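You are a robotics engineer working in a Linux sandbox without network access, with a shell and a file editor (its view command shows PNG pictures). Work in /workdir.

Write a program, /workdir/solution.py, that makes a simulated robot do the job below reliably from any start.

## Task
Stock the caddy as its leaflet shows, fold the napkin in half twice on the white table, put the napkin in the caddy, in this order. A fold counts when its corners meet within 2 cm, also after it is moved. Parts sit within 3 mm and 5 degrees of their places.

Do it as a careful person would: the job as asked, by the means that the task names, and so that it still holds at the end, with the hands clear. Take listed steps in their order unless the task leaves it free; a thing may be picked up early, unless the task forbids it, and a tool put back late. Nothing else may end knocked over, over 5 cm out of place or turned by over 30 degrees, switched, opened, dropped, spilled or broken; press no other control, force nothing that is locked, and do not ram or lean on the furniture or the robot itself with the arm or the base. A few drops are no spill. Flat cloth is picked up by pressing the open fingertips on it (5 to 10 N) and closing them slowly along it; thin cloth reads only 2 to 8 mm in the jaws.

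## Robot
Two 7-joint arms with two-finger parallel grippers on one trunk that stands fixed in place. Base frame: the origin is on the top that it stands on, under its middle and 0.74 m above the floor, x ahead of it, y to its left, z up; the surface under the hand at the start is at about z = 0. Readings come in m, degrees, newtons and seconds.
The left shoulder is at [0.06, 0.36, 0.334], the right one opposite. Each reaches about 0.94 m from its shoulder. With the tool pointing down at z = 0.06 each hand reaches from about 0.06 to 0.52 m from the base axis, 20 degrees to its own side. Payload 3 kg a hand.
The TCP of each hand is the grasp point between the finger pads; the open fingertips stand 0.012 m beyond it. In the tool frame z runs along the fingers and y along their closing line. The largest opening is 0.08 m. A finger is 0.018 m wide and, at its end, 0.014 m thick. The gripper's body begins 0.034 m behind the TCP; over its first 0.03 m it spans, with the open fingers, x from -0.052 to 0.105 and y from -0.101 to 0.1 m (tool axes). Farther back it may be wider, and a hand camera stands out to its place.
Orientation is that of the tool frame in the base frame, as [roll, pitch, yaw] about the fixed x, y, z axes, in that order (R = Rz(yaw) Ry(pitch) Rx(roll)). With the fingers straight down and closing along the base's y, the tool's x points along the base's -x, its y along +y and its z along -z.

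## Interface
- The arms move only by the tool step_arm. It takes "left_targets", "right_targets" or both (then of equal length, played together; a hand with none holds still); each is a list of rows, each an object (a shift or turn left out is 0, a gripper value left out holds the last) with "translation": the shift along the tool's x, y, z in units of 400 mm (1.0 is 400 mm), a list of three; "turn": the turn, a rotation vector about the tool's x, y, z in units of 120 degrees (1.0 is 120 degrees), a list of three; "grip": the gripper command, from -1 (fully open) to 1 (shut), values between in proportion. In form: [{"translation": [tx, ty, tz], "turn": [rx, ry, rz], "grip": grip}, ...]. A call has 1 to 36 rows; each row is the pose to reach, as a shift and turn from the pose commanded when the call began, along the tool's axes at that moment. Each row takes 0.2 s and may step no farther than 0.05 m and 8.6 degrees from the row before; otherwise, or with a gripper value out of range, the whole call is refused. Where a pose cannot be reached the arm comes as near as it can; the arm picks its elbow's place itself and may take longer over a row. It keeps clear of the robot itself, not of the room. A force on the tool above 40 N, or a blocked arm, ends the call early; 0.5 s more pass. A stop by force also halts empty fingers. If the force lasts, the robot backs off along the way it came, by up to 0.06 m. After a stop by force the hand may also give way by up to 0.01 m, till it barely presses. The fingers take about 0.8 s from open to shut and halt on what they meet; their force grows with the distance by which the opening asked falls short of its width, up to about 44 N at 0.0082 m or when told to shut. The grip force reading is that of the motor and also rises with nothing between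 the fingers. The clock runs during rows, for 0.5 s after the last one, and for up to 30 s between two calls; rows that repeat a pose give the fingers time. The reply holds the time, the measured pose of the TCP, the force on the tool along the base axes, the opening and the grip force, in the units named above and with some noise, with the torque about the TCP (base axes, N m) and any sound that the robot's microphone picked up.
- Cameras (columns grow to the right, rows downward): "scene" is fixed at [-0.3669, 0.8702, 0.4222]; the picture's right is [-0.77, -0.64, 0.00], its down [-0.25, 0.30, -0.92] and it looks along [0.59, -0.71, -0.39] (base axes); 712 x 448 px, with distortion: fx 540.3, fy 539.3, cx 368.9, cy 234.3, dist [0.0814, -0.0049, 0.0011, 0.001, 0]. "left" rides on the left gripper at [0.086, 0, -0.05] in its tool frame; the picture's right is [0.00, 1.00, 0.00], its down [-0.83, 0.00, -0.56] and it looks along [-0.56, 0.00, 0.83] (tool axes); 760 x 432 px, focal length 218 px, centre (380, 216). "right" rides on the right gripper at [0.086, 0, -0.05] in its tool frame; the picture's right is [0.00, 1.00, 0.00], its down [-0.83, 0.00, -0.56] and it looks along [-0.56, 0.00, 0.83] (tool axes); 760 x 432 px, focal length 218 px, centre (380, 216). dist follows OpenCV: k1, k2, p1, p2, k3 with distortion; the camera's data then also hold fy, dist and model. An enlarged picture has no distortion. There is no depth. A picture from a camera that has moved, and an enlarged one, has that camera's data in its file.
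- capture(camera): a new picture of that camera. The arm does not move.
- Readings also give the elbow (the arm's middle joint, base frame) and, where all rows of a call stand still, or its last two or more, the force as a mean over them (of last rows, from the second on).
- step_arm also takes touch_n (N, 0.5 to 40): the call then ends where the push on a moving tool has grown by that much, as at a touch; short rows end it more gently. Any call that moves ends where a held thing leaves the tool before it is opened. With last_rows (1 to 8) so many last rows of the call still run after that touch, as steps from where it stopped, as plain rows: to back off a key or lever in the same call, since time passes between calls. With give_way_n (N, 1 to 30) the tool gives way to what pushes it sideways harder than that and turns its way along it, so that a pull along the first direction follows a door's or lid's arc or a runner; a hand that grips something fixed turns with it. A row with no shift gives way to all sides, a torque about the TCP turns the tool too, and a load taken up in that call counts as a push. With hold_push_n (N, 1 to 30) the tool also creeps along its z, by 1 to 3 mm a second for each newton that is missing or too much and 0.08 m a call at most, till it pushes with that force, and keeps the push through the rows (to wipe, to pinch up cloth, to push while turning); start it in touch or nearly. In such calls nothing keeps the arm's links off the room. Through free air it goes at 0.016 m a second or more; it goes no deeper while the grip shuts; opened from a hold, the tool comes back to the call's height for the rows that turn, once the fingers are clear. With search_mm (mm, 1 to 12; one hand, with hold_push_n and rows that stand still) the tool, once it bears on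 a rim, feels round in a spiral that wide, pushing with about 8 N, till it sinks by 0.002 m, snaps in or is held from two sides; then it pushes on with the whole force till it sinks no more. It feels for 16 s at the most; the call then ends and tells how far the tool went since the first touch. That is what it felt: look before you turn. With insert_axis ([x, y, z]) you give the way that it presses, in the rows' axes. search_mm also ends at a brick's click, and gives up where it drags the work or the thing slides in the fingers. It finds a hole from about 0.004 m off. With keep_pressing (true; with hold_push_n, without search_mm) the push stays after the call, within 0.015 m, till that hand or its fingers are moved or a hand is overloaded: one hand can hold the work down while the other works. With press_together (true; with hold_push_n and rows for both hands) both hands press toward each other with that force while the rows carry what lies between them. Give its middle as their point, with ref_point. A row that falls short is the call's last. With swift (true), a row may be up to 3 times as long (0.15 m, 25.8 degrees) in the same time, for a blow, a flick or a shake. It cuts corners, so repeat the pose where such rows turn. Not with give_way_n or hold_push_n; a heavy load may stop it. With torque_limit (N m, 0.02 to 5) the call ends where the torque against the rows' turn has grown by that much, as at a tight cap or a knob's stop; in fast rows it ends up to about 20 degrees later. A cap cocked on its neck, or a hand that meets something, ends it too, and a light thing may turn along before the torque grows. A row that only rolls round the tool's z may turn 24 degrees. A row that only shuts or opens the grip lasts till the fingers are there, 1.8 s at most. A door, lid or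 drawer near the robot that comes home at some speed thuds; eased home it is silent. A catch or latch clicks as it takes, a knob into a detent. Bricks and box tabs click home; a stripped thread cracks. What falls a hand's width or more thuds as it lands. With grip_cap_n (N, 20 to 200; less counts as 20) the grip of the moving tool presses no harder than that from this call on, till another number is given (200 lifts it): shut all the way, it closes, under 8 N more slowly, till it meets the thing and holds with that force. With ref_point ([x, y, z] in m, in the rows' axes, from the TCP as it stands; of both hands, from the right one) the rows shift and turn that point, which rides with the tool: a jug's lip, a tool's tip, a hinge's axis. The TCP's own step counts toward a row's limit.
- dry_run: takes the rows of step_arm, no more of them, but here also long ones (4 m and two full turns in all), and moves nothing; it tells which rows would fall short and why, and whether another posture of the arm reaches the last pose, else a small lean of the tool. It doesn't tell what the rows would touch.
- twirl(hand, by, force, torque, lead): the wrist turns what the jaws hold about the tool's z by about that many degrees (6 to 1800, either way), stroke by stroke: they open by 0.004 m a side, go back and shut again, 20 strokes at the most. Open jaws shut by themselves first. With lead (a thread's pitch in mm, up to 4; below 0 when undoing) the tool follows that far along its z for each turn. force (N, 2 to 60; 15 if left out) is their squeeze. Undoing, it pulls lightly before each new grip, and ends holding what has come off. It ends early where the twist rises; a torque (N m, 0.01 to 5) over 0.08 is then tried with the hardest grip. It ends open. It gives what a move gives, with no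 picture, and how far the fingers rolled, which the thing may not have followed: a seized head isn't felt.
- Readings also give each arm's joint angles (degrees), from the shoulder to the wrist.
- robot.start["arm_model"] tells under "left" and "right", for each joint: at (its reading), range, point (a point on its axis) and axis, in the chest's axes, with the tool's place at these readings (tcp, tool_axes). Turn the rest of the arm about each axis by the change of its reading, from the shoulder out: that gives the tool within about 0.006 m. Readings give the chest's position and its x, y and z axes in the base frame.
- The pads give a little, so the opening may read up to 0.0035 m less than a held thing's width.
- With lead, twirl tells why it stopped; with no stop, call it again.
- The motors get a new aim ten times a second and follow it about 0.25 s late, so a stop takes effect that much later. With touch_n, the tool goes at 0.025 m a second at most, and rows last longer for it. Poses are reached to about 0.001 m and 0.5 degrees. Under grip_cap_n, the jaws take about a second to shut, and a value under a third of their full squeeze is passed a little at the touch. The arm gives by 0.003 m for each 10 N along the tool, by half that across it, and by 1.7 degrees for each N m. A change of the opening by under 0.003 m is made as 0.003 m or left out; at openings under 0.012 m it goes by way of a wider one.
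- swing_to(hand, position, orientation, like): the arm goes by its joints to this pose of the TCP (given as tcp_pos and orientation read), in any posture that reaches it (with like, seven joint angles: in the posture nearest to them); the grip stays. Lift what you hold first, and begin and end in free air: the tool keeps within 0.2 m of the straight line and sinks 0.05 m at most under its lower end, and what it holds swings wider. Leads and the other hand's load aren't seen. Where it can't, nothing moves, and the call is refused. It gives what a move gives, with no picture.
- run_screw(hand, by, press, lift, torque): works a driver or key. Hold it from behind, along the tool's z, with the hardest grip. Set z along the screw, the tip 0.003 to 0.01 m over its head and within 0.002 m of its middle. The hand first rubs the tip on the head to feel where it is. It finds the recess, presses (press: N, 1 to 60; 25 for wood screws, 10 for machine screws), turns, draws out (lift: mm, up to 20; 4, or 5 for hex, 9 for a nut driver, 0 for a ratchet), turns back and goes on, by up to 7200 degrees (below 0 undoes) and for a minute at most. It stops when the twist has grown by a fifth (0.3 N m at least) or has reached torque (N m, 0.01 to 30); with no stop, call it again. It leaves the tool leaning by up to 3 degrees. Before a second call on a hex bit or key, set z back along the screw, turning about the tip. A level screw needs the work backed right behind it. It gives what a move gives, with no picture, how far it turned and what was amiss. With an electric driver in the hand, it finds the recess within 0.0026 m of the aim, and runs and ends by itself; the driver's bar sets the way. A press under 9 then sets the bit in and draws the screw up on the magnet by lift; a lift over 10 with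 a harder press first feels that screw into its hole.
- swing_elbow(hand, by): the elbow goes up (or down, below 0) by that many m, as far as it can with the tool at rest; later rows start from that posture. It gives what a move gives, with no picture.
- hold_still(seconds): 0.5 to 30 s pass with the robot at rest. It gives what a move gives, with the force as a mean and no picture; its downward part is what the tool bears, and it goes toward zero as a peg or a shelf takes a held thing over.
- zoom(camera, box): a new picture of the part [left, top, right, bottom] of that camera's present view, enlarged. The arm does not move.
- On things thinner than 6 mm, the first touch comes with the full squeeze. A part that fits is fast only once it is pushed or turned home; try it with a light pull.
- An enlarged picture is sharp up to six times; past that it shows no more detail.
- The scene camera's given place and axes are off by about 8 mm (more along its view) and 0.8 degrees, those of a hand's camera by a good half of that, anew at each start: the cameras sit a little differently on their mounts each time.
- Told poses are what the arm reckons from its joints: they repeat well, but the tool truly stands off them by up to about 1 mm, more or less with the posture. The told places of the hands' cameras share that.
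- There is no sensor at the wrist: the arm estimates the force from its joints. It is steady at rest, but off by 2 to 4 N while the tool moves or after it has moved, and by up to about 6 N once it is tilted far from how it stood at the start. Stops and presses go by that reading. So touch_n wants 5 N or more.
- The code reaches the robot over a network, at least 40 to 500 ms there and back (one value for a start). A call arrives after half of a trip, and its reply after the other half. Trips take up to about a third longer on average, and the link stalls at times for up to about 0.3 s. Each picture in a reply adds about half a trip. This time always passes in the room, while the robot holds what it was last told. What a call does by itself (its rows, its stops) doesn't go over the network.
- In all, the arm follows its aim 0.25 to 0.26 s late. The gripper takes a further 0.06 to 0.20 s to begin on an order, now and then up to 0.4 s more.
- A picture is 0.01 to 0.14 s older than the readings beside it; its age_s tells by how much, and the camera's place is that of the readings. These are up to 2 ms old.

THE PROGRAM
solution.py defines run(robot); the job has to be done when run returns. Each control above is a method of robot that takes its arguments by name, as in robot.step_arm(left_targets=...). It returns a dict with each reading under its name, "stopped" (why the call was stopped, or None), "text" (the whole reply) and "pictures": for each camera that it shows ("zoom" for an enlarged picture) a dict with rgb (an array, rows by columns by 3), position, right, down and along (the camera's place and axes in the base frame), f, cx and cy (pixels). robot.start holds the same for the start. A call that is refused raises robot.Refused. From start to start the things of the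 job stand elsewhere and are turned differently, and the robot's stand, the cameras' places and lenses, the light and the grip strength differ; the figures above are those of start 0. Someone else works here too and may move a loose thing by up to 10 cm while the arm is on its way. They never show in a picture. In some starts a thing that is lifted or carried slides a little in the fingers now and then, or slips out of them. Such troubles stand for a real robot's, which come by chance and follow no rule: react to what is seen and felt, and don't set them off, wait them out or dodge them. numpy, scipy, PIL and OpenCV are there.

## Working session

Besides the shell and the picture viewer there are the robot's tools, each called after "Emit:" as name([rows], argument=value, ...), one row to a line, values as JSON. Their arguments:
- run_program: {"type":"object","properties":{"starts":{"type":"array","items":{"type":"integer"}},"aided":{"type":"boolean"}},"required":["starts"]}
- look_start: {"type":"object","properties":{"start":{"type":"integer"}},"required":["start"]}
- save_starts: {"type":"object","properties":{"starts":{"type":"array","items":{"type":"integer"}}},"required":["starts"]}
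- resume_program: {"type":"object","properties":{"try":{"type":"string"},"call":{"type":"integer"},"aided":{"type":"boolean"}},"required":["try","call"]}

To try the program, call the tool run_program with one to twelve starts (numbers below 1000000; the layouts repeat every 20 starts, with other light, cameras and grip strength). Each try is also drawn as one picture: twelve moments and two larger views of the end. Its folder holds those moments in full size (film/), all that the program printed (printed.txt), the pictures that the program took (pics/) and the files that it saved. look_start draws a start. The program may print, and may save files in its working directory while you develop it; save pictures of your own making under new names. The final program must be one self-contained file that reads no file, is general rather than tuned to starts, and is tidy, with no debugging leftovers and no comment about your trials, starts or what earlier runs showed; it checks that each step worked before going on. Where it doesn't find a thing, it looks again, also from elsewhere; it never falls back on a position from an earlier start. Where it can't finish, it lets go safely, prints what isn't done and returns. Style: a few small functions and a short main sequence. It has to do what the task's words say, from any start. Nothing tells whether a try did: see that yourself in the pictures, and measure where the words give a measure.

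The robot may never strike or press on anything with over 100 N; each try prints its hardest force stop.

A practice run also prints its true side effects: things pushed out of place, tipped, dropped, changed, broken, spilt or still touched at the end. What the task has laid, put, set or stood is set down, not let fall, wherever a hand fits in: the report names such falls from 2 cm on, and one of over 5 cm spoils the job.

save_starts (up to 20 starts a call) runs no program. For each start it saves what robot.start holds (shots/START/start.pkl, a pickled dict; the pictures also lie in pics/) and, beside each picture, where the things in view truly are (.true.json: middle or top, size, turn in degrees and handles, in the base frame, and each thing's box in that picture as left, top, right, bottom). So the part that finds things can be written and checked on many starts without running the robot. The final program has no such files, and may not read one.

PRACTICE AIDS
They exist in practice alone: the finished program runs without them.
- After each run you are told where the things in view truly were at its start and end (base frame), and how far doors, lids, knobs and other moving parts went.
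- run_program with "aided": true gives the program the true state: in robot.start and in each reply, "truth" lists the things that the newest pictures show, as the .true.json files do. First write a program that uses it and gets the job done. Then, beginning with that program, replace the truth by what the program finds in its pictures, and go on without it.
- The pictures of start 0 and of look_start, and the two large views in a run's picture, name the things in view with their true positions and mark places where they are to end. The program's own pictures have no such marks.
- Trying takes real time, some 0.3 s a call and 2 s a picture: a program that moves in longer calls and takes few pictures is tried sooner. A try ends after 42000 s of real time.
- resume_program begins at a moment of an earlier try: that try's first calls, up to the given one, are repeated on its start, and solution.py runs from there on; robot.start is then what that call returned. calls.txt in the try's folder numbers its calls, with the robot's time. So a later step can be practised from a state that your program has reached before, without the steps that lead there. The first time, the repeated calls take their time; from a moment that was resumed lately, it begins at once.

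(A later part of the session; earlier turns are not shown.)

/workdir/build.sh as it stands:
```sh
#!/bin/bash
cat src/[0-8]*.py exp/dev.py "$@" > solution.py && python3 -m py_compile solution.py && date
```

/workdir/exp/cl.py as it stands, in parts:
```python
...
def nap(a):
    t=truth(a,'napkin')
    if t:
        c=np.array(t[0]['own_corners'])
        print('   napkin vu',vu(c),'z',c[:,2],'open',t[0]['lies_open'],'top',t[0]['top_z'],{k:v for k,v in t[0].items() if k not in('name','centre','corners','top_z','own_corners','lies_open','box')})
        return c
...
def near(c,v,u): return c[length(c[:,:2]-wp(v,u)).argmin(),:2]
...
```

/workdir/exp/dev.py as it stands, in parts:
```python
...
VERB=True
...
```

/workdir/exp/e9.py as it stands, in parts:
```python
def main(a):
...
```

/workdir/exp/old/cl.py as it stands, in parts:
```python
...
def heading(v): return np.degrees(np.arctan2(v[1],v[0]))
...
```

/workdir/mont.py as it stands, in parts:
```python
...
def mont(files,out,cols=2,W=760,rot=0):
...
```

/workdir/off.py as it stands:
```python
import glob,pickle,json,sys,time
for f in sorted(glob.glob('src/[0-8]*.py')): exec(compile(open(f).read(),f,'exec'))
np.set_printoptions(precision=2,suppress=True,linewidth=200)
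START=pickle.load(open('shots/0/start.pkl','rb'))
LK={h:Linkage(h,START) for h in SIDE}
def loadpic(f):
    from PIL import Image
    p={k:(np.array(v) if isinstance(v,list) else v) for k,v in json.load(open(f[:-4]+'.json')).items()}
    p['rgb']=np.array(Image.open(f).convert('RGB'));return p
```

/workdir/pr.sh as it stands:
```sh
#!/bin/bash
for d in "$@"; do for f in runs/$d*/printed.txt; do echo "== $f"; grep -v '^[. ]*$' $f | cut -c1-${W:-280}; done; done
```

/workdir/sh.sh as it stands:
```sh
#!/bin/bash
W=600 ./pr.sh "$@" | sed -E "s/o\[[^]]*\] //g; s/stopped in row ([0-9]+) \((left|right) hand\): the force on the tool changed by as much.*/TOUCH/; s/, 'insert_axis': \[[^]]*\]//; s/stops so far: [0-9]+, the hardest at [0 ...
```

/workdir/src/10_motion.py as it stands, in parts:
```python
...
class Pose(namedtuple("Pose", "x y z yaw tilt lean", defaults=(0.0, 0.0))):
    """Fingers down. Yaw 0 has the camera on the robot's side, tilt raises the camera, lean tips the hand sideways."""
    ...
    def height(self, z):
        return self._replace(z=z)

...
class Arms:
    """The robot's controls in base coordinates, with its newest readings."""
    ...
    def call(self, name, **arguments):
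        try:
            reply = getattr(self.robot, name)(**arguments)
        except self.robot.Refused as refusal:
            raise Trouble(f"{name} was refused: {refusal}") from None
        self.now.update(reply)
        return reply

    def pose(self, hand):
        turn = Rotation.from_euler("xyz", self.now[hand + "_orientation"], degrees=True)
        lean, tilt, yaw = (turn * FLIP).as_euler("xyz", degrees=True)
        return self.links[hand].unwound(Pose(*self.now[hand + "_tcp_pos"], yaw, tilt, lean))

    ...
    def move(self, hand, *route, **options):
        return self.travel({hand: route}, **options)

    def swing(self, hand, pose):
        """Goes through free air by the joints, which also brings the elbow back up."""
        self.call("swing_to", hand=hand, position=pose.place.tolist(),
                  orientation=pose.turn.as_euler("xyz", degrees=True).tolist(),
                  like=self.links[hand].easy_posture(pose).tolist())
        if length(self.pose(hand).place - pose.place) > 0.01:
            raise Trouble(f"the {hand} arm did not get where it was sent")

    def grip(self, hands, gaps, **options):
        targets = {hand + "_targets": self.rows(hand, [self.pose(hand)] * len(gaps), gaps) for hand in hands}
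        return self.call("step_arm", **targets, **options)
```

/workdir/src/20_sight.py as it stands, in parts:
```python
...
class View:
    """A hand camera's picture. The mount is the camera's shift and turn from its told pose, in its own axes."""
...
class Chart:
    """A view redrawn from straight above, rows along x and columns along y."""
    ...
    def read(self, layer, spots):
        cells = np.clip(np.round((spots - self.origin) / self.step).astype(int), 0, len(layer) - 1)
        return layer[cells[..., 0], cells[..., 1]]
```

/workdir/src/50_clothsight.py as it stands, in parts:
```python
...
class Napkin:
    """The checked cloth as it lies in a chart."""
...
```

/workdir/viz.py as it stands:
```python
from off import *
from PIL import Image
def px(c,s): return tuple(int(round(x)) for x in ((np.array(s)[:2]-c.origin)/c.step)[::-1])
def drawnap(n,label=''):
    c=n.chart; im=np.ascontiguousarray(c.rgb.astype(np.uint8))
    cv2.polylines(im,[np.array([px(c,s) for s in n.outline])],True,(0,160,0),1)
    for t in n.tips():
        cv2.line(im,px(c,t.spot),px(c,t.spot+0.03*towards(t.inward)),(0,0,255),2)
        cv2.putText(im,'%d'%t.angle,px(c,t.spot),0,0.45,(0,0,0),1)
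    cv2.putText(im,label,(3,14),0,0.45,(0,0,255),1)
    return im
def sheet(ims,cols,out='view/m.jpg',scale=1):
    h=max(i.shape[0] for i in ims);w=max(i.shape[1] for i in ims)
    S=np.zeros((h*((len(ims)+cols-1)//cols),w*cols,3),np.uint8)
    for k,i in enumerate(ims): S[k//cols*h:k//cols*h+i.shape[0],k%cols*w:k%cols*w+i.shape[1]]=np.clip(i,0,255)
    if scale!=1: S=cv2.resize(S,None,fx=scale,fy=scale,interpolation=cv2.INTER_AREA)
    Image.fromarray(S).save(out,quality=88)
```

Emit:
run_program(starts=[6,1,2,3,4,11], aided=true)

```text
start 6: the program crashed; ended at 70 s after 29 calls; force stops 0; side effects: none; picture: runs/009_start6/film.png
truly, at the start (base frame, m): white salt shaker middle [0.402, -0.447, 0.04], turned 90.0 degrees; black pepper shaker middle [0.402, -0.52, 0.04], turned 90.0 degrees; hot sauce bottle middle [0.402, -0.593, 0.064], turned -90.0 degrees; honey pot middle [0.328, -0.56, 0.031], turned 90.0 degrees; honey pot lid middle [0.328, -0.48, 0.021], turned 90.0 degrees; steel shaker cap middle [0.254, -0.447, 0.014], turned 90.0 degrees; steel shaker cap middle [0.254, -0.52, 0.014], turned 90.0 degrees; black sauce cap middle [0.254, -0.593, 0.015], turned 90.0 degrees; napkin middle [0.411, -0.239, 0.024], its own corners [[0.364, -0.354, 0.004], [0.411, -0.261, 0.001], [0.502, -0.132, 0.001], [0.342, -0.228, 0.006]], 22% lying open; white table top [0.365, -0.085, 0.0], turned -90.0 degrees; caddy top [0.328, -0.52, 0.006], turned -90.0 degrees; wooden table caddy middle [0.357, -0.52, 0.011], turned -90.0 degrees; leaflet middle [0.67, 0.295, 0.133], turned -87.0 degrees
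truly, at the end (base frame, m): white salt shaker middle [0.402, -0.447, 0.04], turned 90.0 degrees; black pepper shaker middle [0.402, -0.52, 0.04], turned 90.0 degrees; hot sauce bottle middle [0.402, -0.593, 0.064], turned -90.0 degrees; honey pot middle [0.328, -0.56, 0.031], turned 90.0 degrees; honey pot lid middle [0.328, -0.48, 0.021], turned 90.0 degrees; steel shaker cap middle [0.254, -0.447, 0.014], turned 90.0 degrees; steel shaker cap middle [0.254, -0.52, 0.014], turned 90.0 degrees; black sauce cap middle [0.254, -0.593, 0.015], turned 90.0 degrees; napkin middle [0.475, -0.147, 0.004], its own corners [[0.581, -0.339, 0.001], [0.289, -0.198, 0.006], [0.397, 0.065, 0.004], [0.494, -0.229, 0.001]], 64% lying open; white table top [0.365, -0.085, 0.0], turned -90.0 degrees; caddy top [0.328, -0.52, 0.006], turned -90.0 degrees; blue shorts middle [0.334, 0.352, 0.04], its own corners (two of the hem, then the upper outer ends) [[0.391, 0.168, 0.034], [0.407, 0.186, 0.042], [0.487, 0.3, 0.033], [0.487, 0.289, 0.042]], the middle of its top edge [0.495, 0.48, 0.048], 33% lying open; folded beige shorts middle [0.346, 0.325, 0.024], turned -89.0 degrees; folded grey shorts middle [0.338, 0.322, 0.008], turned -91.0 degrees; wooden table caddy middle [0.357, -0.52, 0.011], turned -90.0 degrees; leaflet middle [0.67, 0.295, 0.133], turned -87.0 degrees
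                                                                                                                                                                                                                                                                                                                                                                                                                                                                                                                                                                                                                                                                                                                                                                                                                                                                                                                                                                                                                                                                                                                                                                                                                                                                                      
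Traceback (most recent call last):
  File "solution.py", line 323, in run
    try: main(Arms(robot))
         ~~~~^^^^^^^^^^^^^
  File "solution.py", line 415, in main
    a.swing('right',g['right'].height(0.14)); a.swing('left',g['left'].height(0.14))
                                              ~~~~~~~^^^^^^^^^^^^^^^^^^^^^^^^^^^^^^^
  File "solution.py", line 189, in swing
    self.call("swing_to", hand=hand, position=pose.place.tolist(),
    ~~~~~~~~~^^^^^^^^^^^^^^^^^^^^^^^^^^^^^^^^^^^^^^^^^^^^^^^^^^^^^
  File "solution.py", line 307, in _dbg
    r=_call(self,name,**kw)
  File "solution.py", line 146, in call
    raise Trouble(f"{name} was refused: {refusal}") from None
<run_path>.Trouble: swing_to was refused: it found no way there; nothing moved

start 1: the program crashed; ended at 71 s after 29 calls; force stops 0; side effects: none; picture: runs/009_start1/film.png
truly, at the start (base frame, m): white salt shaker middle [0.402, -0.447, 0.04], turned 90.0 degrees; black pepper shaker middle [0.402, -0.52, 0.04], turned 90.0 degrees; hot sauce bottle middle [0.402, -0.593, 0.064], turned -90.0 degrees; honey pot middle [0.328, -0.56, 0.031], turned 90.0 degrees; honey pot lid middle [0.328, -0.48, 0.021], turned 90.0 degrees; steel shaker cap middle [0.254, -0.447, 0.014], turned 90.0 degrees; steel shaker cap middle [0.254, -0.52, 0.014], turned 90.0 degrees; black sauce cap middle [0.254, -0.593, 0.015], turned 90.0 degrees; napkin middle [0.411, -0.239, 0.024], its own corners [[0.364, -0.354, 0.004], [0.411, -0.261, 0.001], [0.502, -0.132, 0.001], [0.342, -0.228, 0.006]], 22% lying open; white table top [0.365, -0.085, 0.0], turned -90.0 degrees; caddy top [0.328, -0.52, 0.006], turned -90.0 degrees; wooden table caddy middle [0.357, -0.52, 0.011],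 turned -90.0 degrees; leaflet middle [0.632, 0.268, 0.133], turned -95.0 degrees
truly, at the end (base frame, m): white salt shaker middle [0.402, -0.447, 0.04], turned 90.0 degrees; black pepper shaker middle [0.402, -0.52, 0.04], turned 90.0 degrees; honey pot middle [0.328, -0.56, 0.031], turned 90.0 degrees; honey pot lid middle [0.328, -0.48, 0.021], turned 90.0 degrees; steel shaker cap middle [0.254, -0.447, 0.014], turned 90.0 degrees; steel shaker cap middle [0.254, -0.52, 0.014], turned 90.0 degrees; napkin middle [0.416, -0.14, 0.002], its own corners [[0.414, -0.374, 0.001], [0.197, -0.126, 0.001], [0.379, 0.064, 0.008], [0.574, -0.184, 0.001]], 85% lying open; white table top [0.365, -0.085, 0.0], turned -90.0 degrees; caddy top [0.328, -0.52, 0.006], turned -90.0 degrees; wooden table caddy middle [0.357, -0.52, 0.011], turned -90.0 degrees
                                                                                                                                                                                                                                                                                                                                                                                                                                                                                                                                                                                                                                                                                                                                                                                                                                                                                                                                                                                                                                                                                                                                                                                                                                                                                                                                                                                                                                                                                                                                                                                          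                                                                                                                                                                                            
Traceback (most recent call last):
  File "solution.py", line 323, in run
    try: main(Arms(robot))
         ~~~~^^^^^^^^^^^^^
  File "solution.py", line 416, in main
    pinch2(a,g,w)
    ~~~~~~^^^^^^^
  File "solution.py", line 392, in pinch2
    a.travel({h:[p.height(0.1),p.height(0.019)] for h,p in g.items()},gap=w)
    ~~~~~~~~^^^^^^^^^^^^^^^^^^^^^^^^^^^^^^^^^^^^^^^^^^^^^^^^^^^^^^^^^^^^^^^^
  File "solution.py", line 173, in travel
    raise Trouble(f"the {hand} arm cannot make a move safely")
<run_path>.Trouble: the left arm cannot make a move safely

start 2: the program crashed; ended at 127 s after 51 calls; force stops 1, the hardest at 49 N; side effects: none; picture: runs/009_start2/film.png
truly, at the start (base frame, m): white salt shaker middle [0.402, -0.447, 0.04], turned 90.0 degrees; black pepper shaker middle [0.402, -0.52, 0.04], turned 90.0 degrees; hot sauce bottle middle [0.402, -0.593, 0.064], turned -90.0 degrees; honey pot middle [0.328, -0.56, 0.031], turned 90.0 degrees; honey pot lid middle [0.328, -0.48, 0.021], turned 90.0 degrees; steel shaker cap middle [0.254, -0.447, 0.014], turned 90.0 degrees; steel shaker cap middle [0.254, -0.52, 0.014], turned 90.0 degrees; black sauce cap middle [0.254, -0.593, 0.015], turned 90.0 degrees; napkin middle [0.411, -0.239, 0.024], its own corners [[0.364, -0.354, 0.004], [0.411, -0.261, 0.001], [0.502, -0.132, 0.001], [0.342, -0.228, 0.006]], 22% lying open; white table top [0.365, -0.085, 0.0], turned -90.0 degrees; caddy top [0.328, -0.52, 0.006], turned -90.0 degrees; wooden table caddy middle [0.357, -0.52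, 0.011], turned -90.0 degrees; leaflet middle [0.632, 0.228, 0.133], turned -94.0 degrees
truly, at the end (base frame, m): white salt shaker middle [0.402, -0.447, 0.04], turned 90.0 degrees; black pepper shaker middle [0.402, -0.52, 0.04], turned 90.0 degrees; hot sauce bottle middle [0.402, -0.593, 0.064], turned -90.0 degrees; honey pot middle [0.328, -0.56, 0.031], turned 90.0 degrees; honey pot lid middle [0.328, -0.48, 0.021], turned 90.0 degrees; steel shaker cap middle [0.254, -0.447, 0.014], turned 90.0 degrees; steel shaker cap middle [0.254, -0.52, 0.014], turned 90.0 degrees; black sauce cap middle [0.254, -0.593, 0.015], turned 90.0 degrees; napkin middle [0.412, -0.083, 0.005], its own corners [[0.317, -0.265, 0.001], [0.324, 0.026, 0.015], [0.361, 0.063, 0.013], [0.517, -0.197, 0.001]], 54% lying open; white table top [0.365, -0.085, 0.0], turned -90.0 degrees; caddy top [0.328, -0.52, 0.006], turned -90.0 degrees; blue shorts middle [0.334, 0.352, 0.04], its own corners (two of the hem, then the upper outer ends) [[0.391, 0.168, 0.034], [0.407, 0.186, 0.042], [0.487, 0.3, 0.033], [0.487, 0.289, 0.042]], the middle of its top edge [0.495, 0.48, 0.048], 33% lying open; folded beige shorts middle [0.346, 0.325, 0.024], turned -89.0 degrees; folded grey shorts middle [0.338, 0.322, 0.008], turned -91.0 degrees; leaflet middle [0.632, 0.228, 0.133], turned -94.0 degrees
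                                                                                                                                                                                                                                                                                                                                                                                                                                                                                                                                                                                                                                                                                                                                                                                                                                                                                                                                                                                                                                                                                                                                                                                                                                                                                                                                              
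Traceback (most recent call last):
  File "solution.py", line 323, in run
    try: main(Arms(robot))
         ~~~~^^^^^^^^^^^^^
  File "solution.py", line 437, in main
    for h in list(g)[::-1]: a.swing(h,g[h].height(0.14))
                            ~~~~~~~^^^^^^^^^^^^^^^^^^^^^
  File "solution.py", line 189, in swing
    self.call("swing_to", hand=hand, position=pose.place.tolist(),
    ~~~~~~~~~^^^^^^^^^^^^^^^^^^^^^^^^^^^^^^^^^^^^^^^^^^^^^^^^^^^^^
  File "solution.py", line 307, in _dbg
    r=_call(self,name,**kw)
  File "solution.py", line 146, in call
    raise Trouble(f"{name} was refused: {refusal}") from None
<run_path>.Trouble: swing_to was refused: it found no way there; nothing moved

start 3: the program crashed; ended at 98 s after 39 calls; force stops 0; side effects: none; picture: runs/009_start3/film.png
truly, at the start (base frame, m): white salt shaker middle [0.402, -0.447, 0.04], turned 90.0 degrees; black pepper shaker middle [0.402, -0.52, 0.04], turned 90.0 degrees; hot sauce bottle middle [0.402, -0.593, 0.064], turned -90.0 degrees; honey pot middle [0.328, -0.56, 0.031], turned 90.0 degrees; honey pot lid middle [0.328, -0.48, 0.021], turned 90.0 degrees; steel shaker cap middle [0.254, -0.447, 0.014], turned 90.0 degrees; steel shaker cap middle [0.254, -0.52, 0.014], turned 90.0 degrees; black sauce cap middle [0.254, -0.593, 0.015], turned 90.0 degrees; napkin middle [0.411, -0.239, 0.024], its own corners [[0.363, -0.354, 0.004], [0.411, -0.261, 0.001], [0.502, -0.132, 0.001], [0.342, -0.228, 0.006]], 22% lying open; white table top [0.365, -0.085, 0.0], turned -90.0 degrees; caddy top [0.328, -0.52, 0.006], turned -90.0 degrees; wooden table caddy middle [0.357, -0.52, 0.011], turned -90.0 degrees; leaflet middle [0.643, 0.222, 0.133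], turned -90.0 degrees
truly, at the end (base frame, m): white salt shaker middle [0.402, -0.447, 0.04], turned 90.0 degrees; black pepper shaker middle [0.402, -0.52, 0.04], turned 90.0 degrees; hot sauce bottle middle [0.402, -0.593, 0.064], turned -90.0 degrees; honey pot middle [0.328, -0.56, 0.031], turned 90.0 degrees; honey pot lid middle [0.328, -0.48, 0.021], turned 90.0 degrees; steel shaker cap middle [0.254, -0.447, 0.014], turned 90.0 degrees; steel shaker cap middle [0.254, -0.52, 0.014], turned 90.0 degrees; black sauce cap middle [0.254, -0.593, 0.015], turned 90.0 degrees; napkin middle [0.285, -0.061, 0.011], its own corners [[0.387, -0.068, 0.001], [0.209, -0.124, 0.004], [0.393, 0.097, 0.023], [0.173, -0.094, 0.001]], 27% lying open; white table top [0.365, -0.085, 0.0], turned -90.0 degrees; caddy top [0.328, -0.52, 0.006], turned -90.0 degrees; blue shorts middle [0.334, 0.352, 0.04], its own corners (two of the hem, then the upper outer ends) [[0.391, 0.168, 0.034], [0.407, 0.186, 0.042], [0.487, 0.3, 0.033], [0.487, 0.289, 0.042]], the middle of its top edge [0.495, 0.479, 0.048], 33% lying open; folded beige shorts middle [0.346, 0.325, 0.024], turned -89.0 degrees; folded grey shorts middle [0.338, 0.322, 0.008], turned -91.0 degrees; leaflet middle [0.643, 0.222, 0.133], turned -90.0 degrees
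                                                                                                                                                                                                                                                                                                                                                                                                                                                                                                                                                                                                                                                                                                                                                                                                                                                                                                                                                                                                                                                                                                                                                                                                                                                                                      
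Traceback (most recent call last):
  File "solution.py", line 323, in run
    try: main(Arms(robot))
         ~~~~^^^^^^^^^^^^^
  File "solution.py", line 415, in main
    a.swing('right',g['right'].height(0.14)); a.swing('left',g['left'].height(0.14))
                                              ~~~~~~~^^^^^^^^^^^^^^^^^^^^^^^^^^^^^^^
  File "solution.py", line 189, in swing
    self.call("swing_to", hand=hand, position=pose.place.tolist(),
    ~~~~~~~~~^^^^^^^^^^^^^^^^^^^^^^^^^^^^^^^^^^^^^^^^^^^^^^^^^^^^^
  File "solution.py", line 307, in _dbg
    r=_call(self,name,**kw)
  File "solution.py", line 146, in call
    raise Trouble(f"{name} was refused: {refusal}") from None
<run_path>.Trouble: swing_to was refused: it found no way there; nothing moved

start 4: the program crashed; ended at 181 s after 69 calls; force stops 0; side effects: none; picture: runs/009_start4/film.png
truly, at the start (base frame, m): white salt shaker middle [0.402, -0.447, 0.04], turned 90.0 degrees; black pepper shaker middle [0.402, -0.52, 0.04], turned 90.0 degrees; hot sauce bottle middle [0.402, -0.593, 0.064], turned -90.0 degrees; honey pot middle [0.328, -0.56, 0.031], turned 90.0 degrees; honey pot lid middle [0.328, -0.48, 0.021], turned 90.0 degrees; steel shaker cap middle [0.254, -0.447, 0.014], turned 90.0 degrees; steel shaker cap middle [0.254, -0.52, 0.014], turned 90.0 degrees; black sauce cap middle [0.254, -0.593, 0.015], turned 90.0 degrees; napkin middle [0.411, -0.239, 0.024], its own corners [[0.364, -0.354, 0.004], [0.411, -0.261, 0.001], [0.502, -0.132, 0.001], [0.342, -0.228, 0.006]], 22% lying open; white table top [0.365, -0.085, 0.0], turned -90.0 degrees; caddy top [0.328, -0.52, 0.006], turned -90.0 degrees; wooden table caddy middle [0.357, -0.52, 0.011],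 turned -90.0 degrees; leaflet middle [0.649, 0.197, 0.133], turned -92.0 degrees
truly, at the end (base frame, m): white salt shaker middle [0.402, -0.447, 0.04], turned 90.0 degrees; black pepper shaker middle [0.402, -0.52, 0.04], turned 90.0 degrees; hot sauce bottle middle [0.402, -0.593, 0.064], turned -90.0 degrees; honey pot middle [0.328, -0.56, 0.031], turned 90.0 degrees; honey pot lid middle [0.328, -0.48, 0.021], turned 90.0 degrees; steel shaker cap middle [0.254, -0.447, 0.014], turned 90.0 degrees; steel shaker cap middle [0.254, -0.52, 0.014], turned 90.0 degrees; black sauce cap middle [0.254, -0.593, 0.015], turned 90.0 degrees; napkin middle [0.44, -0.111, 0.006], its own corners [[0.494, -0.225, 0.004], [0.391, -0.138, 0.003], [0.372, 0.054, 0.001], [0.381, -0.178, 0.015]], 30% lying open; white table top [0.365, -0.085, 0.0], turned -90.0 degrees; caddy top [0.328, -0.52, 0.006], turned -90.0 degrees; blue shorts middle [0.334, 0.352, 0.04], its own corners (two of the hem, then the upper outer ends) [[0.391, 0.168, 0.034], [0.407, 0.186, 0.042], [0.487, 0.3, 0.033], [0.487, 0.289, 0.042]], the middle of its top edge [0.495, 0.48, 0.048], 33% lying open; folded beige shorts middle [0.346, 0.325, 0.024], turned -89.0 degrees; folded grey shorts middle [0.338, 0.322, 0.008], turned -91.0 degrees; leaflet middle [0.649, 0.197, 0.133], turned -92.0 degrees
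                                                                                                                                                                                                                                                                                                                                                                                                                                                                                                                                                                                                                                                                                                                                                                                                                                                                                                                                                                                                                                                                                                                                                                                                                                                                                                                                              
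Traceback (most recent call last):
  File "solution.py", line 323, in run
    try: main(Arms(robot))
         ~~~~^^^^^^^^^^^^^
  File "solution.py", line 437, in main
    for h in list(g)[::-1]: a.swing(h,g[h].height(0.14))
                            ~~~~~~~^^^^^^^^^^^^^^^^^^^^^
  File "solution.py", line 189, in swing
    self.call("swing_to", hand=hand, position=pose.place.tolist(),
    ~~~~~~~~~^^^^^^^^^^^^^^^^^^^^^^^^^^^^^^^^^^^^^^^^^^^^^^^^^^^^^
  File "solution.py", line 307, in _dbg
    r=_call(self,name,**kw)
  File "solution.py", line 146, in call
    raise Trouble(f"{name} was refused: {refusal}") from None
<run_path>.Trouble: swing_to was refused: it found no way there; nothing moved

start 11: the program crashed; ended at 154 s after 64 calls; force stops 0; side effects: none; picture: runs/009_start11/film.png
truly, at the start (base frame, m): white salt shaker middle [0.402, -0.447, 0.04], turned 90.0 degrees; black pepper shaker middle [0.402, -0.52, 0.04], turned 90.0 degrees; hot sauce bottle middle [0.402, -0.593, 0.064], turned -90.0 degrees; honey pot middle [0.328, -0.56, 0.031], turned 90.0 degrees; honey pot lid middle [0.328, -0.48, 0.021], turned 90.0 degrees; steel shaker cap middle [0.254, -0.447, 0.014], turned 90.0 degrees; steel shaker cap middle [0.254, -0.52, 0.014], turned 90.0 degrees; black sauce cap middle [0.254, -0.593, 0.015], turned 90.0 degrees; napkin middle [0.411, -0.239, 0.024], its own corners [[0.364, -0.354, 0.004], [0.411, -0.261, 0.001], [0.502, -0.132, 0.001], [0.342, -0.228, 0.006]], 22% lying open; white table top [0.365, -0.085, 0.0], turned -90.0 degrees; caddy top [0.328, -0.52, 0.006], turned -90.0 degrees; wooden table caddy middle [0.357, -0.52, 0.011], turned -90.0 degrees; leaflet middle [0.65, 0.236, 0.133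], turned -101.0 degrees
truly, at the end (base frame, m): white salt shaker middle [0.402, -0.447, 0.04], turned 90.0 degrees; black pepper shaker middle [0.402, -0.52, 0.04], turned 90.0 degrees; hot sauce bottle middle [0.402, -0.593, 0.064], turned -90.0 degrees; honey pot middle [0.328, -0.56, 0.031], turned 90.0 degrees; honey pot lid middle [0.328, -0.48, 0.021], turned 90.0 degrees; steel shaker cap middle [0.254, -0.447, 0.014], turned 90.0 degrees; steel shaker cap middle [0.254, -0.52, 0.014], turned 90.0 degrees; black sauce cap middle [0.254, -0.593, 0.015], turned 90.0 degrees; napkin middle [0.459, -0.138, 0.004], its own corners [[0.495, -0.271, 0.001], [0.501, -0.165, 0.001], [0.383, 0.092, 0.014], [0.276, -0.212, 0.001]], 64% lying open; white table top [0.365, -0.085, 0.0], turned -90.0 degrees; caddy top [0.328, -0.52, 0.006], turned -90.0 degrees; blue shorts middle [0.334, 0.352, 0.04], its own corners (two of the hem, then the upper outer ends) [[0.391, 0.168, 0.034], [0.407, 0.186, 0.042], [0.487, 0.3, 0.033], [0.487, 0.289, 0.042]], the middle of its top edge [0.495, 0.48, 0.048], 33% lying open; folded beige shorts middle [0.346, 0.325, 0.024], turned -89.0 degrees; folded grey shorts middle [0.338, 0.322, 0.008], turned -91.0 degrees; wooden table caddy middle [0.357, -0.52, 0.011], turned -90.0 degrees; leaflet middle [0.65, 0.236, 0.133], turned -101.0 degrees
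                                                                                                                                                                                                                                                                                                                                                                                                                                                                                                                                                                                                                                                                                                                                                                                                                                                                                                                                                                                                                                                                                                                                                                                                                                                                                      
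Traceback (most recent call last):
  File "solution.py", line 323, in run
    try: main(Arms(robot))
         ~~~~^^^^^^^^^^^^^
  File "solution.py", line 415, in main
    a.swing('right',g['right'].height(0.14)); a.swing('left',g['left'].height(0.14))
                                              ~~~~~~~^^^^^^^^^^^^^^^^^^^^^^^^^^^^^^^
  File "solution.py", line 189, in swing
    self.call("swing_to", hand=hand, position=pose.place.tolist(),
    ~~~~~~~~~^^^^^^^^^^^^^^^^^^^^^^^^^^^^^^^^^^^^^^^^^^^^^^^^^^^^^
  File "solution.py", line 307, in _dbg
    r=_call(self,name,**kw)
  File "solution.py", line 146, in call
    raise Trouble(f"{name} was refused: {refusal}") from None
<run_path>.Trouble: swing_to was refused: it found no way there; nothing moved
```

```bash
cd /workdir && python3 - <<'E'
s=open('exp/dev.py').read()
s=s.replace("    try: main(Arms(robot))\n","    try: main(Arms(robot))\n    except Exception as e:\n        import traceback; print('EXC',repr(e),[(f.name,f.lineno) for f in traceback.extract_tb(e.__traceback__)])\n")
open('exp/dev.py','w').write(s)
E
for s in 6 1 2 3 4 11; do ./sh.sh 009_start$s/ | grep -E "==|half|hold_push|^\[" | sed -E "s/F\[[^]]*\]//; s/\{'hold_push_n': 6\}//; s/np.float64//g" | cut -c1-170 | head -9; done; rm -f view/m.jpg; python3 - <<'E'
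from viz import *
ims=[]
for s in (6,1,2,3,4,11):
    z=[f for f in sorted(glob.glob(f'runs/009_start{s}/pics/*zoom.png')) if loadpic(f)['position'][2]>0.3]
    cone=[f for f in z if loadpic(f)['position'][2]<0.36]
    for f in (cone[-1],z[z.index(cone[-1])+1]):
        n=Napkin(Chart(View(loadpic(f),np.zeros(6)),(0.42,-0.15),0.24,0.002)); ims.append(drawnap(n,f[5:]))
sheet(ims,4,scale=0.8)
E
```

```text
== runs/009_start6/*/printed.txt
== runs/009_start1/*/printed.txt
== runs/009_start2/*/printed.txt
== runs/009_start3/*/printed.txt
== runs/009_start4/*/printed.txt
== runs/009_start11/*/printed.txtgrep: runs/009_start6/*/printed.txt: No such file or directory
grep: runs/009_start1/*/printed.txt: No such file or directory
grep: runs/009_start2/*/printed.txt: No such file or directory
grep: runs/009_start3/*/printed.txt: No such file or directory
grep: runs/009_start4/*/printed.txt: No such file or directory
grep: runs/009_start11/*/printed.txt: No such file or directory
```

View /workdir/view/m.jpg

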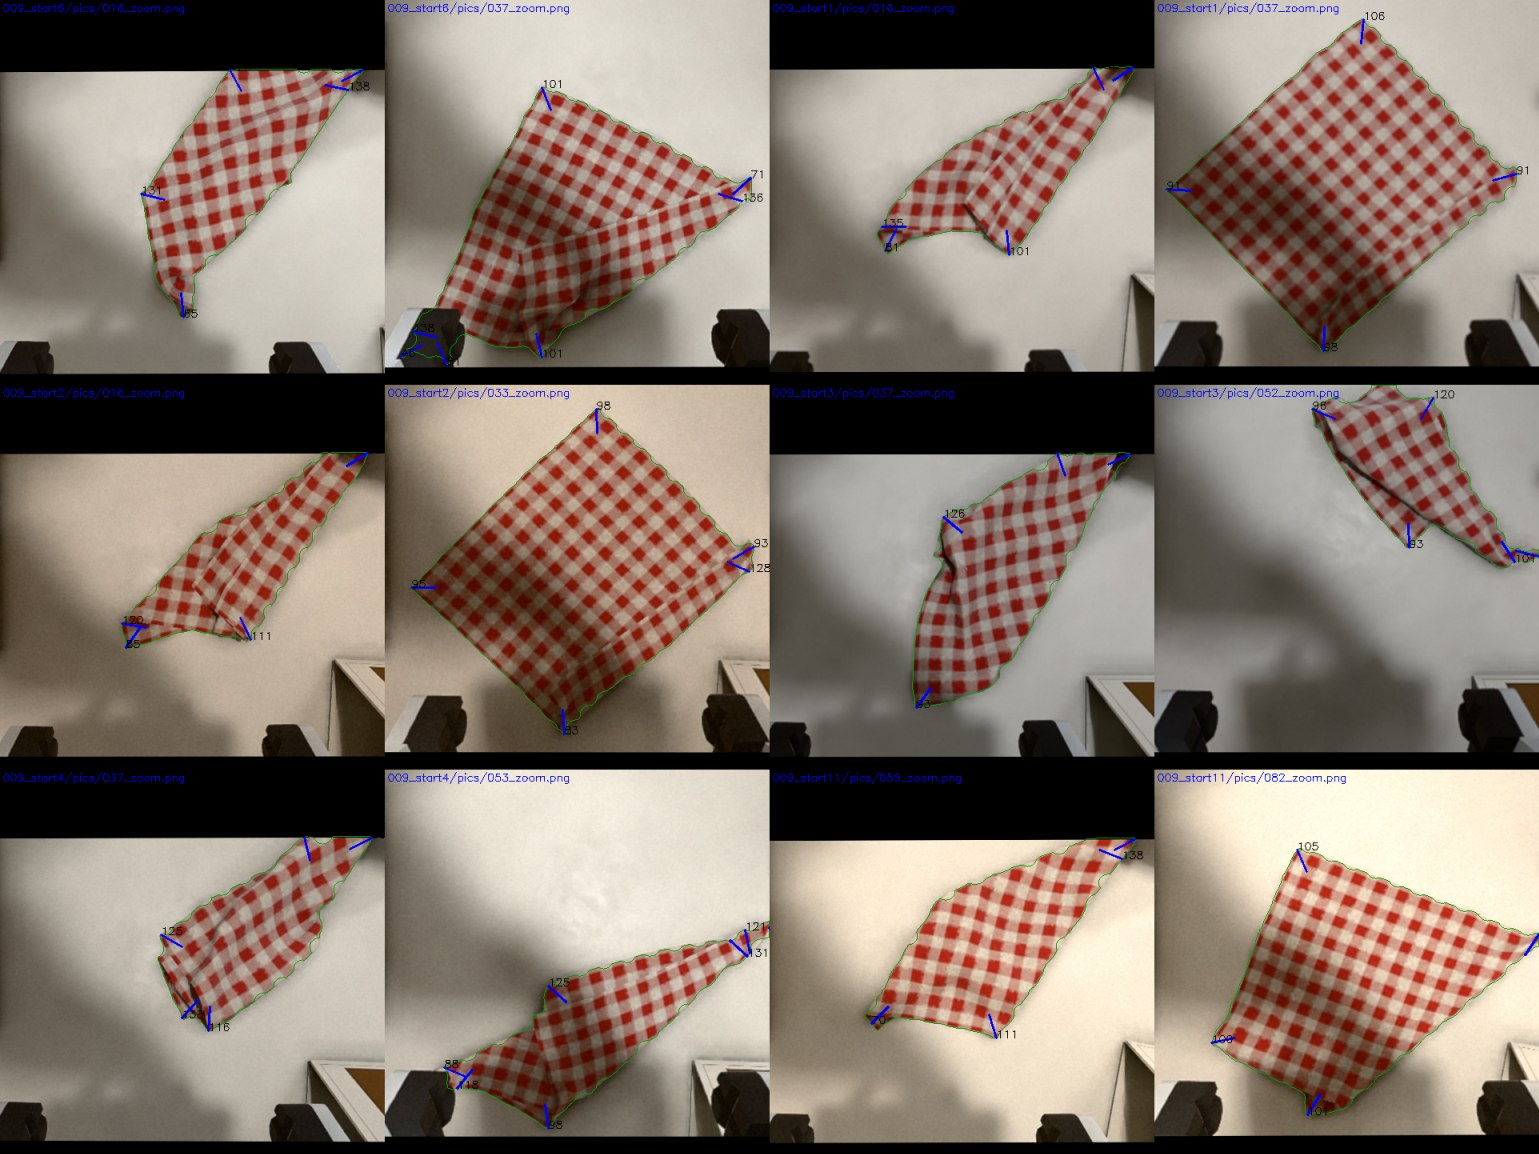

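```bash
cd /workdir && cat > pr.sh <<'E'
#!/bin/bash
for d in "$@"; do if [ -d runs/$d ]; then L=runs/$d/printed.txt; else L=$(ls runs/$d*/printed.txt); fi; for f in $L; do echo "== $f"; grep -v '^[. ]*$' $f | cut -c1-${W:-280}; done; done
E
./sh.sh 009 | grep -E "==|half|hold_push" | sed -E "s/F\[[^]]*\]//; s/\{'hold_push_n': 6\}//; s/np.float64//g; s/ +/ /g" | cut -c1-110 | awk '/==/{n=0}{if(n++<9)print}'; ./sh.sh 009_start2 | sed -n '/^#27/,$p' | sed -E "s/F\[[^]]*\]//g; s/ +/ /g"| cut -c1-220
```

```text
== runs/009_start1/printed.txt
#6 t=16.0 l [ 0.4768 -0.1468 0.0136] [-150 0 0] g0.0021/23.7 
#14 t=38.5 r [ 0.4715 -0.0936 0.0155] [5 0 0] g0.0/18.8 
#17 t=44.0 r [ 0.4701 -0.0927 0.0155] [5 0 0] g0.0021/20.5 
half 0.14467847676625054
== runs/009_start11/printed.txt
#6 t=14.4 l [ 0.4796 -0.1456 0.0135] [-150 0 0] g0.002/15.0 
#14 t=35.1 r [ 0.4844 -0.1262 0.0143] [10 0 0] g0.0/16.6 
#17 t=41.5 r [ 0.4851 -0.1255 0.0143] [10 0 0] g0.0/16.4 
#20 t=46.7 r [ 0.4854 -0.1251 0.0143] [10 -1 0] g0.0/16.4 
#30 t=71.0 r [ 0.4884 -0.1187 0.0142] [15 0 0] g0.0/16.9 
#33 t=76.8 r [ 0.4887 -0.1178 0.0141] [16 0 0] g0.0/16.6 
#36 t=86.8 r [ 0.488 -0.1179 0.0142] [15 0 0] g0.0/5.1 
#46 t=115.7 r [ 0.4881 -0.114 0.0144] [17 0 0] g0.0/10.3 
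== runs/009_start2/printed.txt
#6 t=16.9 l [ 0.4763 -0.1477 0.0134] [-150 0 0] g0.0022/16.5 
#14 t=40.6 r [ 0.4728 -0.0891 0.0183] [26 0 0] g0.0018/16.0 
half 0.14994005361578763
#28 t=79.9 l [ 0.2312 -0.1191 0.0138] [-50 0 0] g0.0018/13.5 
#29 t=84.9 r [ 0.4427 -0.3404 0.0134] [-50 0 0] g0.0/19.5 
#31 t=89.0 r [ 0.4427 -0.341 0.0137] [-50 0 0] g0.0241/0.1 | stopped in row 8 (right hand): the force on the t
#34 t=97.6 r [ 0.4423 -0.3406 0.0141] [-50 0 0] g0.0/19.5 
#37 t=105.5 r [ 0.4424 -0.3403 0.0136] [-50 0 0] g0.0/19.4 
== runs/009_start3/printed.txt
#6 t=15.8 l [ 0.4787 -0.1458 0.0144] [-150 0 0] g0.0018/35.2 
half 0.16751353318725173
== runs/009_start4/printed.txt
#6 t=15.1 l [ 0.477 -0.147 0.0136] [-150 0 0] g0.0021/34.5 
#14 t=42.3 r [ 0.3989 -0.167 0.0145] [44 0 0] g0.0/30.7 
#17 t=51.0 r [ 0.3977 -0.1661 0.0143] [43 0 0] g0.0/30.2 
#20 t=58.1 r [ 0.3991 -0.1662 0.0145] [43 0 0] g0.0/30.0 
#30 t=87.1 r [ 0.4801 -0.1284 0.0162] [-5 0 -1] g0.0027/19.9 
half 0.16643070855072287
#44 t=124.7 l [0.403 0.0813 0.0135] [-95 0 0] g0.0/30.1 
#46 t=132.0 l [0.4032 0.0814 0.0137] [-95 0 0] g0.0017/39.2 
== runs/009_start6/printed.txt
#6 t=13.8 l [ 0.4779 -0.1464 0.0136] [-150 0 0] g0.002/36.0 
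#14 t=39.6 r [ 0.4275 -0.1879 0.0141] [76 0 0] g0.0/32.3 
#17 t=46.0 r [ 0.4299 -0.1866 0.0171] [76 0 0] g0.0016/40.8 
half 0.15988383897735217
#27 t=70.2 l [ 0.2311 -0.1181 0.0193] [-50 0 0] g0.0281/0.0 r [ 0.4423 -0.3409 0.0188] [-50 0 0] g0.0281/0.1 
#28 t=79.9 l [ 0.2312 -0.1191 0.0138] [-50 0 0] g0.0018/13.5 {'hold_push_n': 6} 
#29 t=84.9 r [ 0.4427 -0.3404 0.0134] [-50 0 0] g0.0/19.5 {'hold_push_n': 6} 
#30 t=86.1 r [ 0.4419 -0.3408 0.0178] [-50 0 0] g0.0349/0.0 
#31 t=89.0 r [ 0.4427 -0.341 0.0137] [-50 0 0] g0.0241/0.1 {'hold_push_n': 6} | stopped in row 8 (right hand): the force on the tool passed its limit at 49 N (the readings are from after the stop); the commanded
#32 t=90.6 r [ 0.4421 -0.3409 0.025 ] [-50 0 0] g0.0/18.5 
#33 t=91.9 r [ 0.4423 -0.3407 0.0189] [-50 0 0] g0.0349/0.1 
#34 t=97.6 r [ 0.4423 -0.3406 0.0141] [-50 0 0] g0.0/19.5 {'hold_push_n': 6} 
#35 t=98.7 r [ 0.4424 -0.3407 0.0224] [-50 0 0] g0.0/20.1 
#36 t=100.0 r [ 0.4431 -0.3407 0.0195] [-50 0 0] g0.0349/0.1 
#37 t=105.5 r [ 0.4424 -0.3403 0.0136] [-50 0 0] g0.0/19.4 {'hold_push_n': 6} 
#38 t=106.7 r [ 0.4421 -0.3411 0.0232] [-50 0 0] g0.0/19.2 
#41 t=112.2 l [0.3629 0.0279 0.0195] [-50 0 0] g0.0018/13.6 r [ 0.5388 -0.2009 0.0209] [-50 0 0] g0.0/20.3 
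 napkin vu [[-124, -39], [78, 167], [116, 182], [62, -115]] z [0.001 0.006 0.013 0.001] open 0.52 top 0.034 {}
 GAPS {'12': 41}
#44 t=114.9 l [0.3626 0.028 0.0196] [-50 0 0] g0.0277/0.0 r [ 0.5387 -0.2012 0.0211] [-50 0 0] g0.0281/0.1 
#45 t=116.4 l [0.3623 0.0276 0.1198] [-50 0 0] g0.0277/0.0 
#46 t=118.5 l [0.33 0.1396 0.2501] [-45 0 0] g0.0277/0.0 
#47 t=120.2 r [ 0.5384 -0.2013 0.1203] [-50 0 0] g0.0799/0.1 
#48 t=122.6 r [ 0.4602 -0.1497 0.2999] [ 0 30 0] g0.0799/0.1 
 napkin vu [[-130, -41], [63, 177], [115, 182], [67, -118]] z [0.001 0.015 0.013 0.001] open 0.54 top 0.033 {}
 GAPS {'12': 52}
outline [[76, 199], [-130, -41], [112, -149], [158, 179]]
#50 t=126.1 r [0.3463 0.0382 0.1403] [ 40 -15 0] g0.0799/0.0 
real 922.727541923523 12:16:20
Traceback (most recent call last):
 File "solution.py", line 323, in run
 try: main(Arms(robot))
 ~~~~^^^^^^^^^^^^^
 File "solution.py", line 437, in main
 for h in list(g)[::-1]: a.swing(h,g[h].height(0.14))
 ~~~~~~~^^^^^^^^^^^^^^^^^^^^^
 File "solution.py", line 189, in swing
 self.call("swing_to", hand=hand, position=pose.place.tolist(),
 ~~~~~~~~~^^^^^^^^^^^^^^^^^^^^^^^^^^^^^^^^^^^^^^^^^^^^^^^^^^^^^
 File "solution.py", line 307, in _dbg
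 r=_call(self,name,**kw)
 File "solution.py", line 146, in call
 raise Trouble(f"{name} was refused: {refusal}") from None
<run_path>.Trouble: swing_to was refused: it found no way there; nothing moved
```

```bash
cd /workdir && rm -f view/m.jpg; ls runs/009_start2/pics/*zoom.png | tr '\n' ' '; python3 - <<'E'
import glob,mont
z=sorted(glob.glob('runs/009_start2/pics/*zoom.png'))
mont.mont(z[3:7],'view/m.jpg',2,640)
E
./sh.sh 009_start2 | grep napkin | sed -n 3p; python3 - <<'E'
import pickle
for s in (2,11,1):
  for i,(n,kw,r) in enumerate(pickle.load(open(f'runs/009_start{s}/log.pkl','rb'))):
    if 'hold_push_n' in kw:
        h='left' if 'left_targets' in kw else 'right'
        print(s,i+1,h,r[h+'_orientation'],r[h+'_ft_force'],r[h+'_torque'],r[h+'_finger_gap'],r[h+'_tcp_pos'][2])
E
```

```text
runs/009_start2/pics/004_zoom.png runs/009_start2/pics/016_zoom.png runs/009_start2/pics/033_zoom.png runs/009_start2/pics/054_zoom.png runs/009_start2/pics/055_zoom.png runs/009_start2/pics/058_zoom.png runs/009_start2/pics/059_zoom.png runs/009_start2/pics/066_zoom.png    napkin vu [[-107, -192], [-126, 139], [118, 166], [106, -146]] z [0.001 0.004 0.019 0.001] open 0.82 top 0.019 {}
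2 6 left [179.7, 0.1, 29.8] [2.0, 0.2, 4.8] [-0.15, 0.28, 0.06] 0.0022 0.0134
2 14 right [-180.0, -0.2, -154.4] [-2.0, 2.9, 6.0] [-0.34, -0.18, 0.02] 0.0018 0.0183
2 28 left [180.0, 0.3, 129.7] [1.1, 0.6, 5.9] [-0.08, 0.02, 0.02] 0.0018 0.0138
2 29 right [179.9, 0.0, 129.7] [-7.5, 3.9, 26.7] [0.34, 0.12, 0.06] 0.0 0.0134
2 31 right [-180.0, -0.2, 129.8] [-0.6, -0.3, 5.0] [0.15, -0.16, -0.06] 0.0241 0.0137
2 34 right [180.0, 0.0, 130.3] [0.3, 0.4, 1.2] [0.08, 0.02, 0.08] 0.0 0.0141
2 37 right [179.7, 0.2, 130.2] [-2.4, 1.1, 2.3] [-0.06, -0.2, -0.19] 0.0 0.0136
11 6 left [179.9, -0.5, 30.0] [0.1, 0.2, 6.5] [0.28, -0.12, 0.04] 0.002 0.0135
11 14 right [179.7, 0.2, -169.8] [0.1, 1.5, 5.2] [-0.19, 0.19, -0.35] 0.0 0.0143
11 17 right [179.9, 0.3, -169.7] [0.4, 0.5, 5.0] [-0.18, 0.16, -0.21] 0.0 0.0143
11 20 right [-180.0, 0.6, -169.6] [0.0, 1.4, 6.5] [-0.13, 0.17, -0.32] 0.0 0.0143
11 30 right [179.9, 0.3, -164.6] [0.4, 0.8, 7.0] [-0.24, 0.19, -0.26] 0.0 0.0142
11 33 right [179.6, -0.1, -164.4] [0.2, 0.3, 5.4] [0.08, 0.03, -0.3] 0.0 0.0141
11 36 right [-179.6, 0.5, -164.6] [0.4, 0.7, 5.4] [-0.26, 0.06, -0.13] 0.0 0.0142
11 46 right [179.9, 0.0, -163.3] [-1.3, 1.0, 5.5] [-0.05, 0.01, -0.38] 0.0 0.0144
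11 49 right [180.0, -0.1, -163.5] [0.1, -1.1, 6.8] [-0.2, 0.14, -0.22] 0.0 0.0142
11 52 right [-179.7, 0.1, -163.5] [0.2, -0.2, 5.0] [-0.35, 0.23, -0.16] 0.0016 0.0143
1 6 left [179.9, 0.0, 29.7] [-2.1, -0.7, 5.7] [0.15, -0.25, 0.06] 0.0021 0.0136
1 14 right [-179.9, 0.1, -175.2] [0.5, -0.3, 6.0] [-0.16, -0.01, -0.01] 0.0 0.0155
1 17 right [179.9, 0.0, -174.6] [-0.4, 0.8, 5.7] [-0.15, -0.09, 0.09] 0.0021 0.0155
```

View /workdir/view/m.jpg

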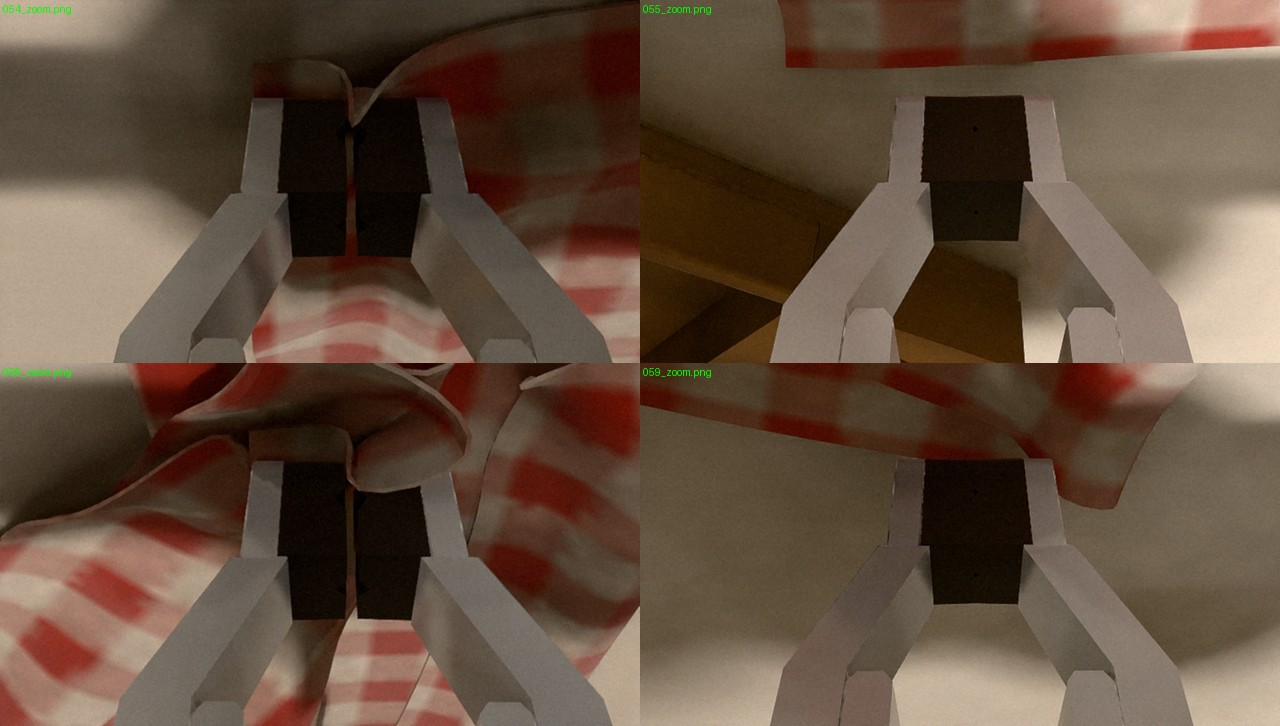

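```bash
cd /workdir && cat > exp/e10.py <<'E'
def test(a,h,spot,yaw,w,push,step,label):
    p=Pose(*spot,0.019,yaw)
    a.move(h,a.pose(h).height(0.045),p.height(0.045),p,gap=w)
    f0=a.now[h+'_ft_force'][2]; t0=a.now['time_s']
    gs=list(np.linspace(w,0,int(round(w/step))+1)[1:])
    r=a.grip([h],[w]*5+gs,hold_push_n=push)
    print(label,'w',w,'push',push,'step',step,'| f0',f0,'dt %.1f'%(r['time_s']-t0),'z',r[h+'_tcp_pos'][2],'F',r[h+'_ft_force'][2],'gap',r[h+'_finger_gap'],r[h+'_grasp_force'],(r['stopped'] or '')[:70])
    a.call('zoom',camera=h,box=[260,220,500,356])
    a.move(h,p.height(0.0165),gap=w)
def main(a):
    global VERB; VERB=False
    c=nap(a); h='right'
    q={k:near(c,k[0]*.16,k[1]*.16) for k in product((1,-1),repeat=2)}
    def on(s,t): return (q[-1,-1]*(1-s)+q[1,-1]*s)*(1-t)+(q[-1,1]*(1-s)+q[1,1]*s)*t
    a.swing(h,Pose(*on(.5,.3),0.1,WV))
    for i,(w,push) in enumerate(product((0.02,0.03,0.045),(5,9))):
        test(a,h,on(.3+.2*(i//2),.25+.25*(i%2)),WV,w,push,0.0035,'inner')
    test(a,h,on(.5,.7),WV,0.03,8,0.006,'inner')
    for i,(w,push) in enumerate(((0.03,5),(0.03,9),(0.045,9))):
        a.call('capture',camera=h); c=nap(a); q={k:near(c,k[0]*.16,k[1]*.16) for k in product((1,-1),repeat=2)}
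        test(a,h,on(.3+.2*i,.012/.33),heading(q[1,-1]-q[-1,-1])-90,w,push,0.0035,'edge')
E
./build.sh exp/cl.py exp/e10.py
```

```text
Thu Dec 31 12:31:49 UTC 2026
```

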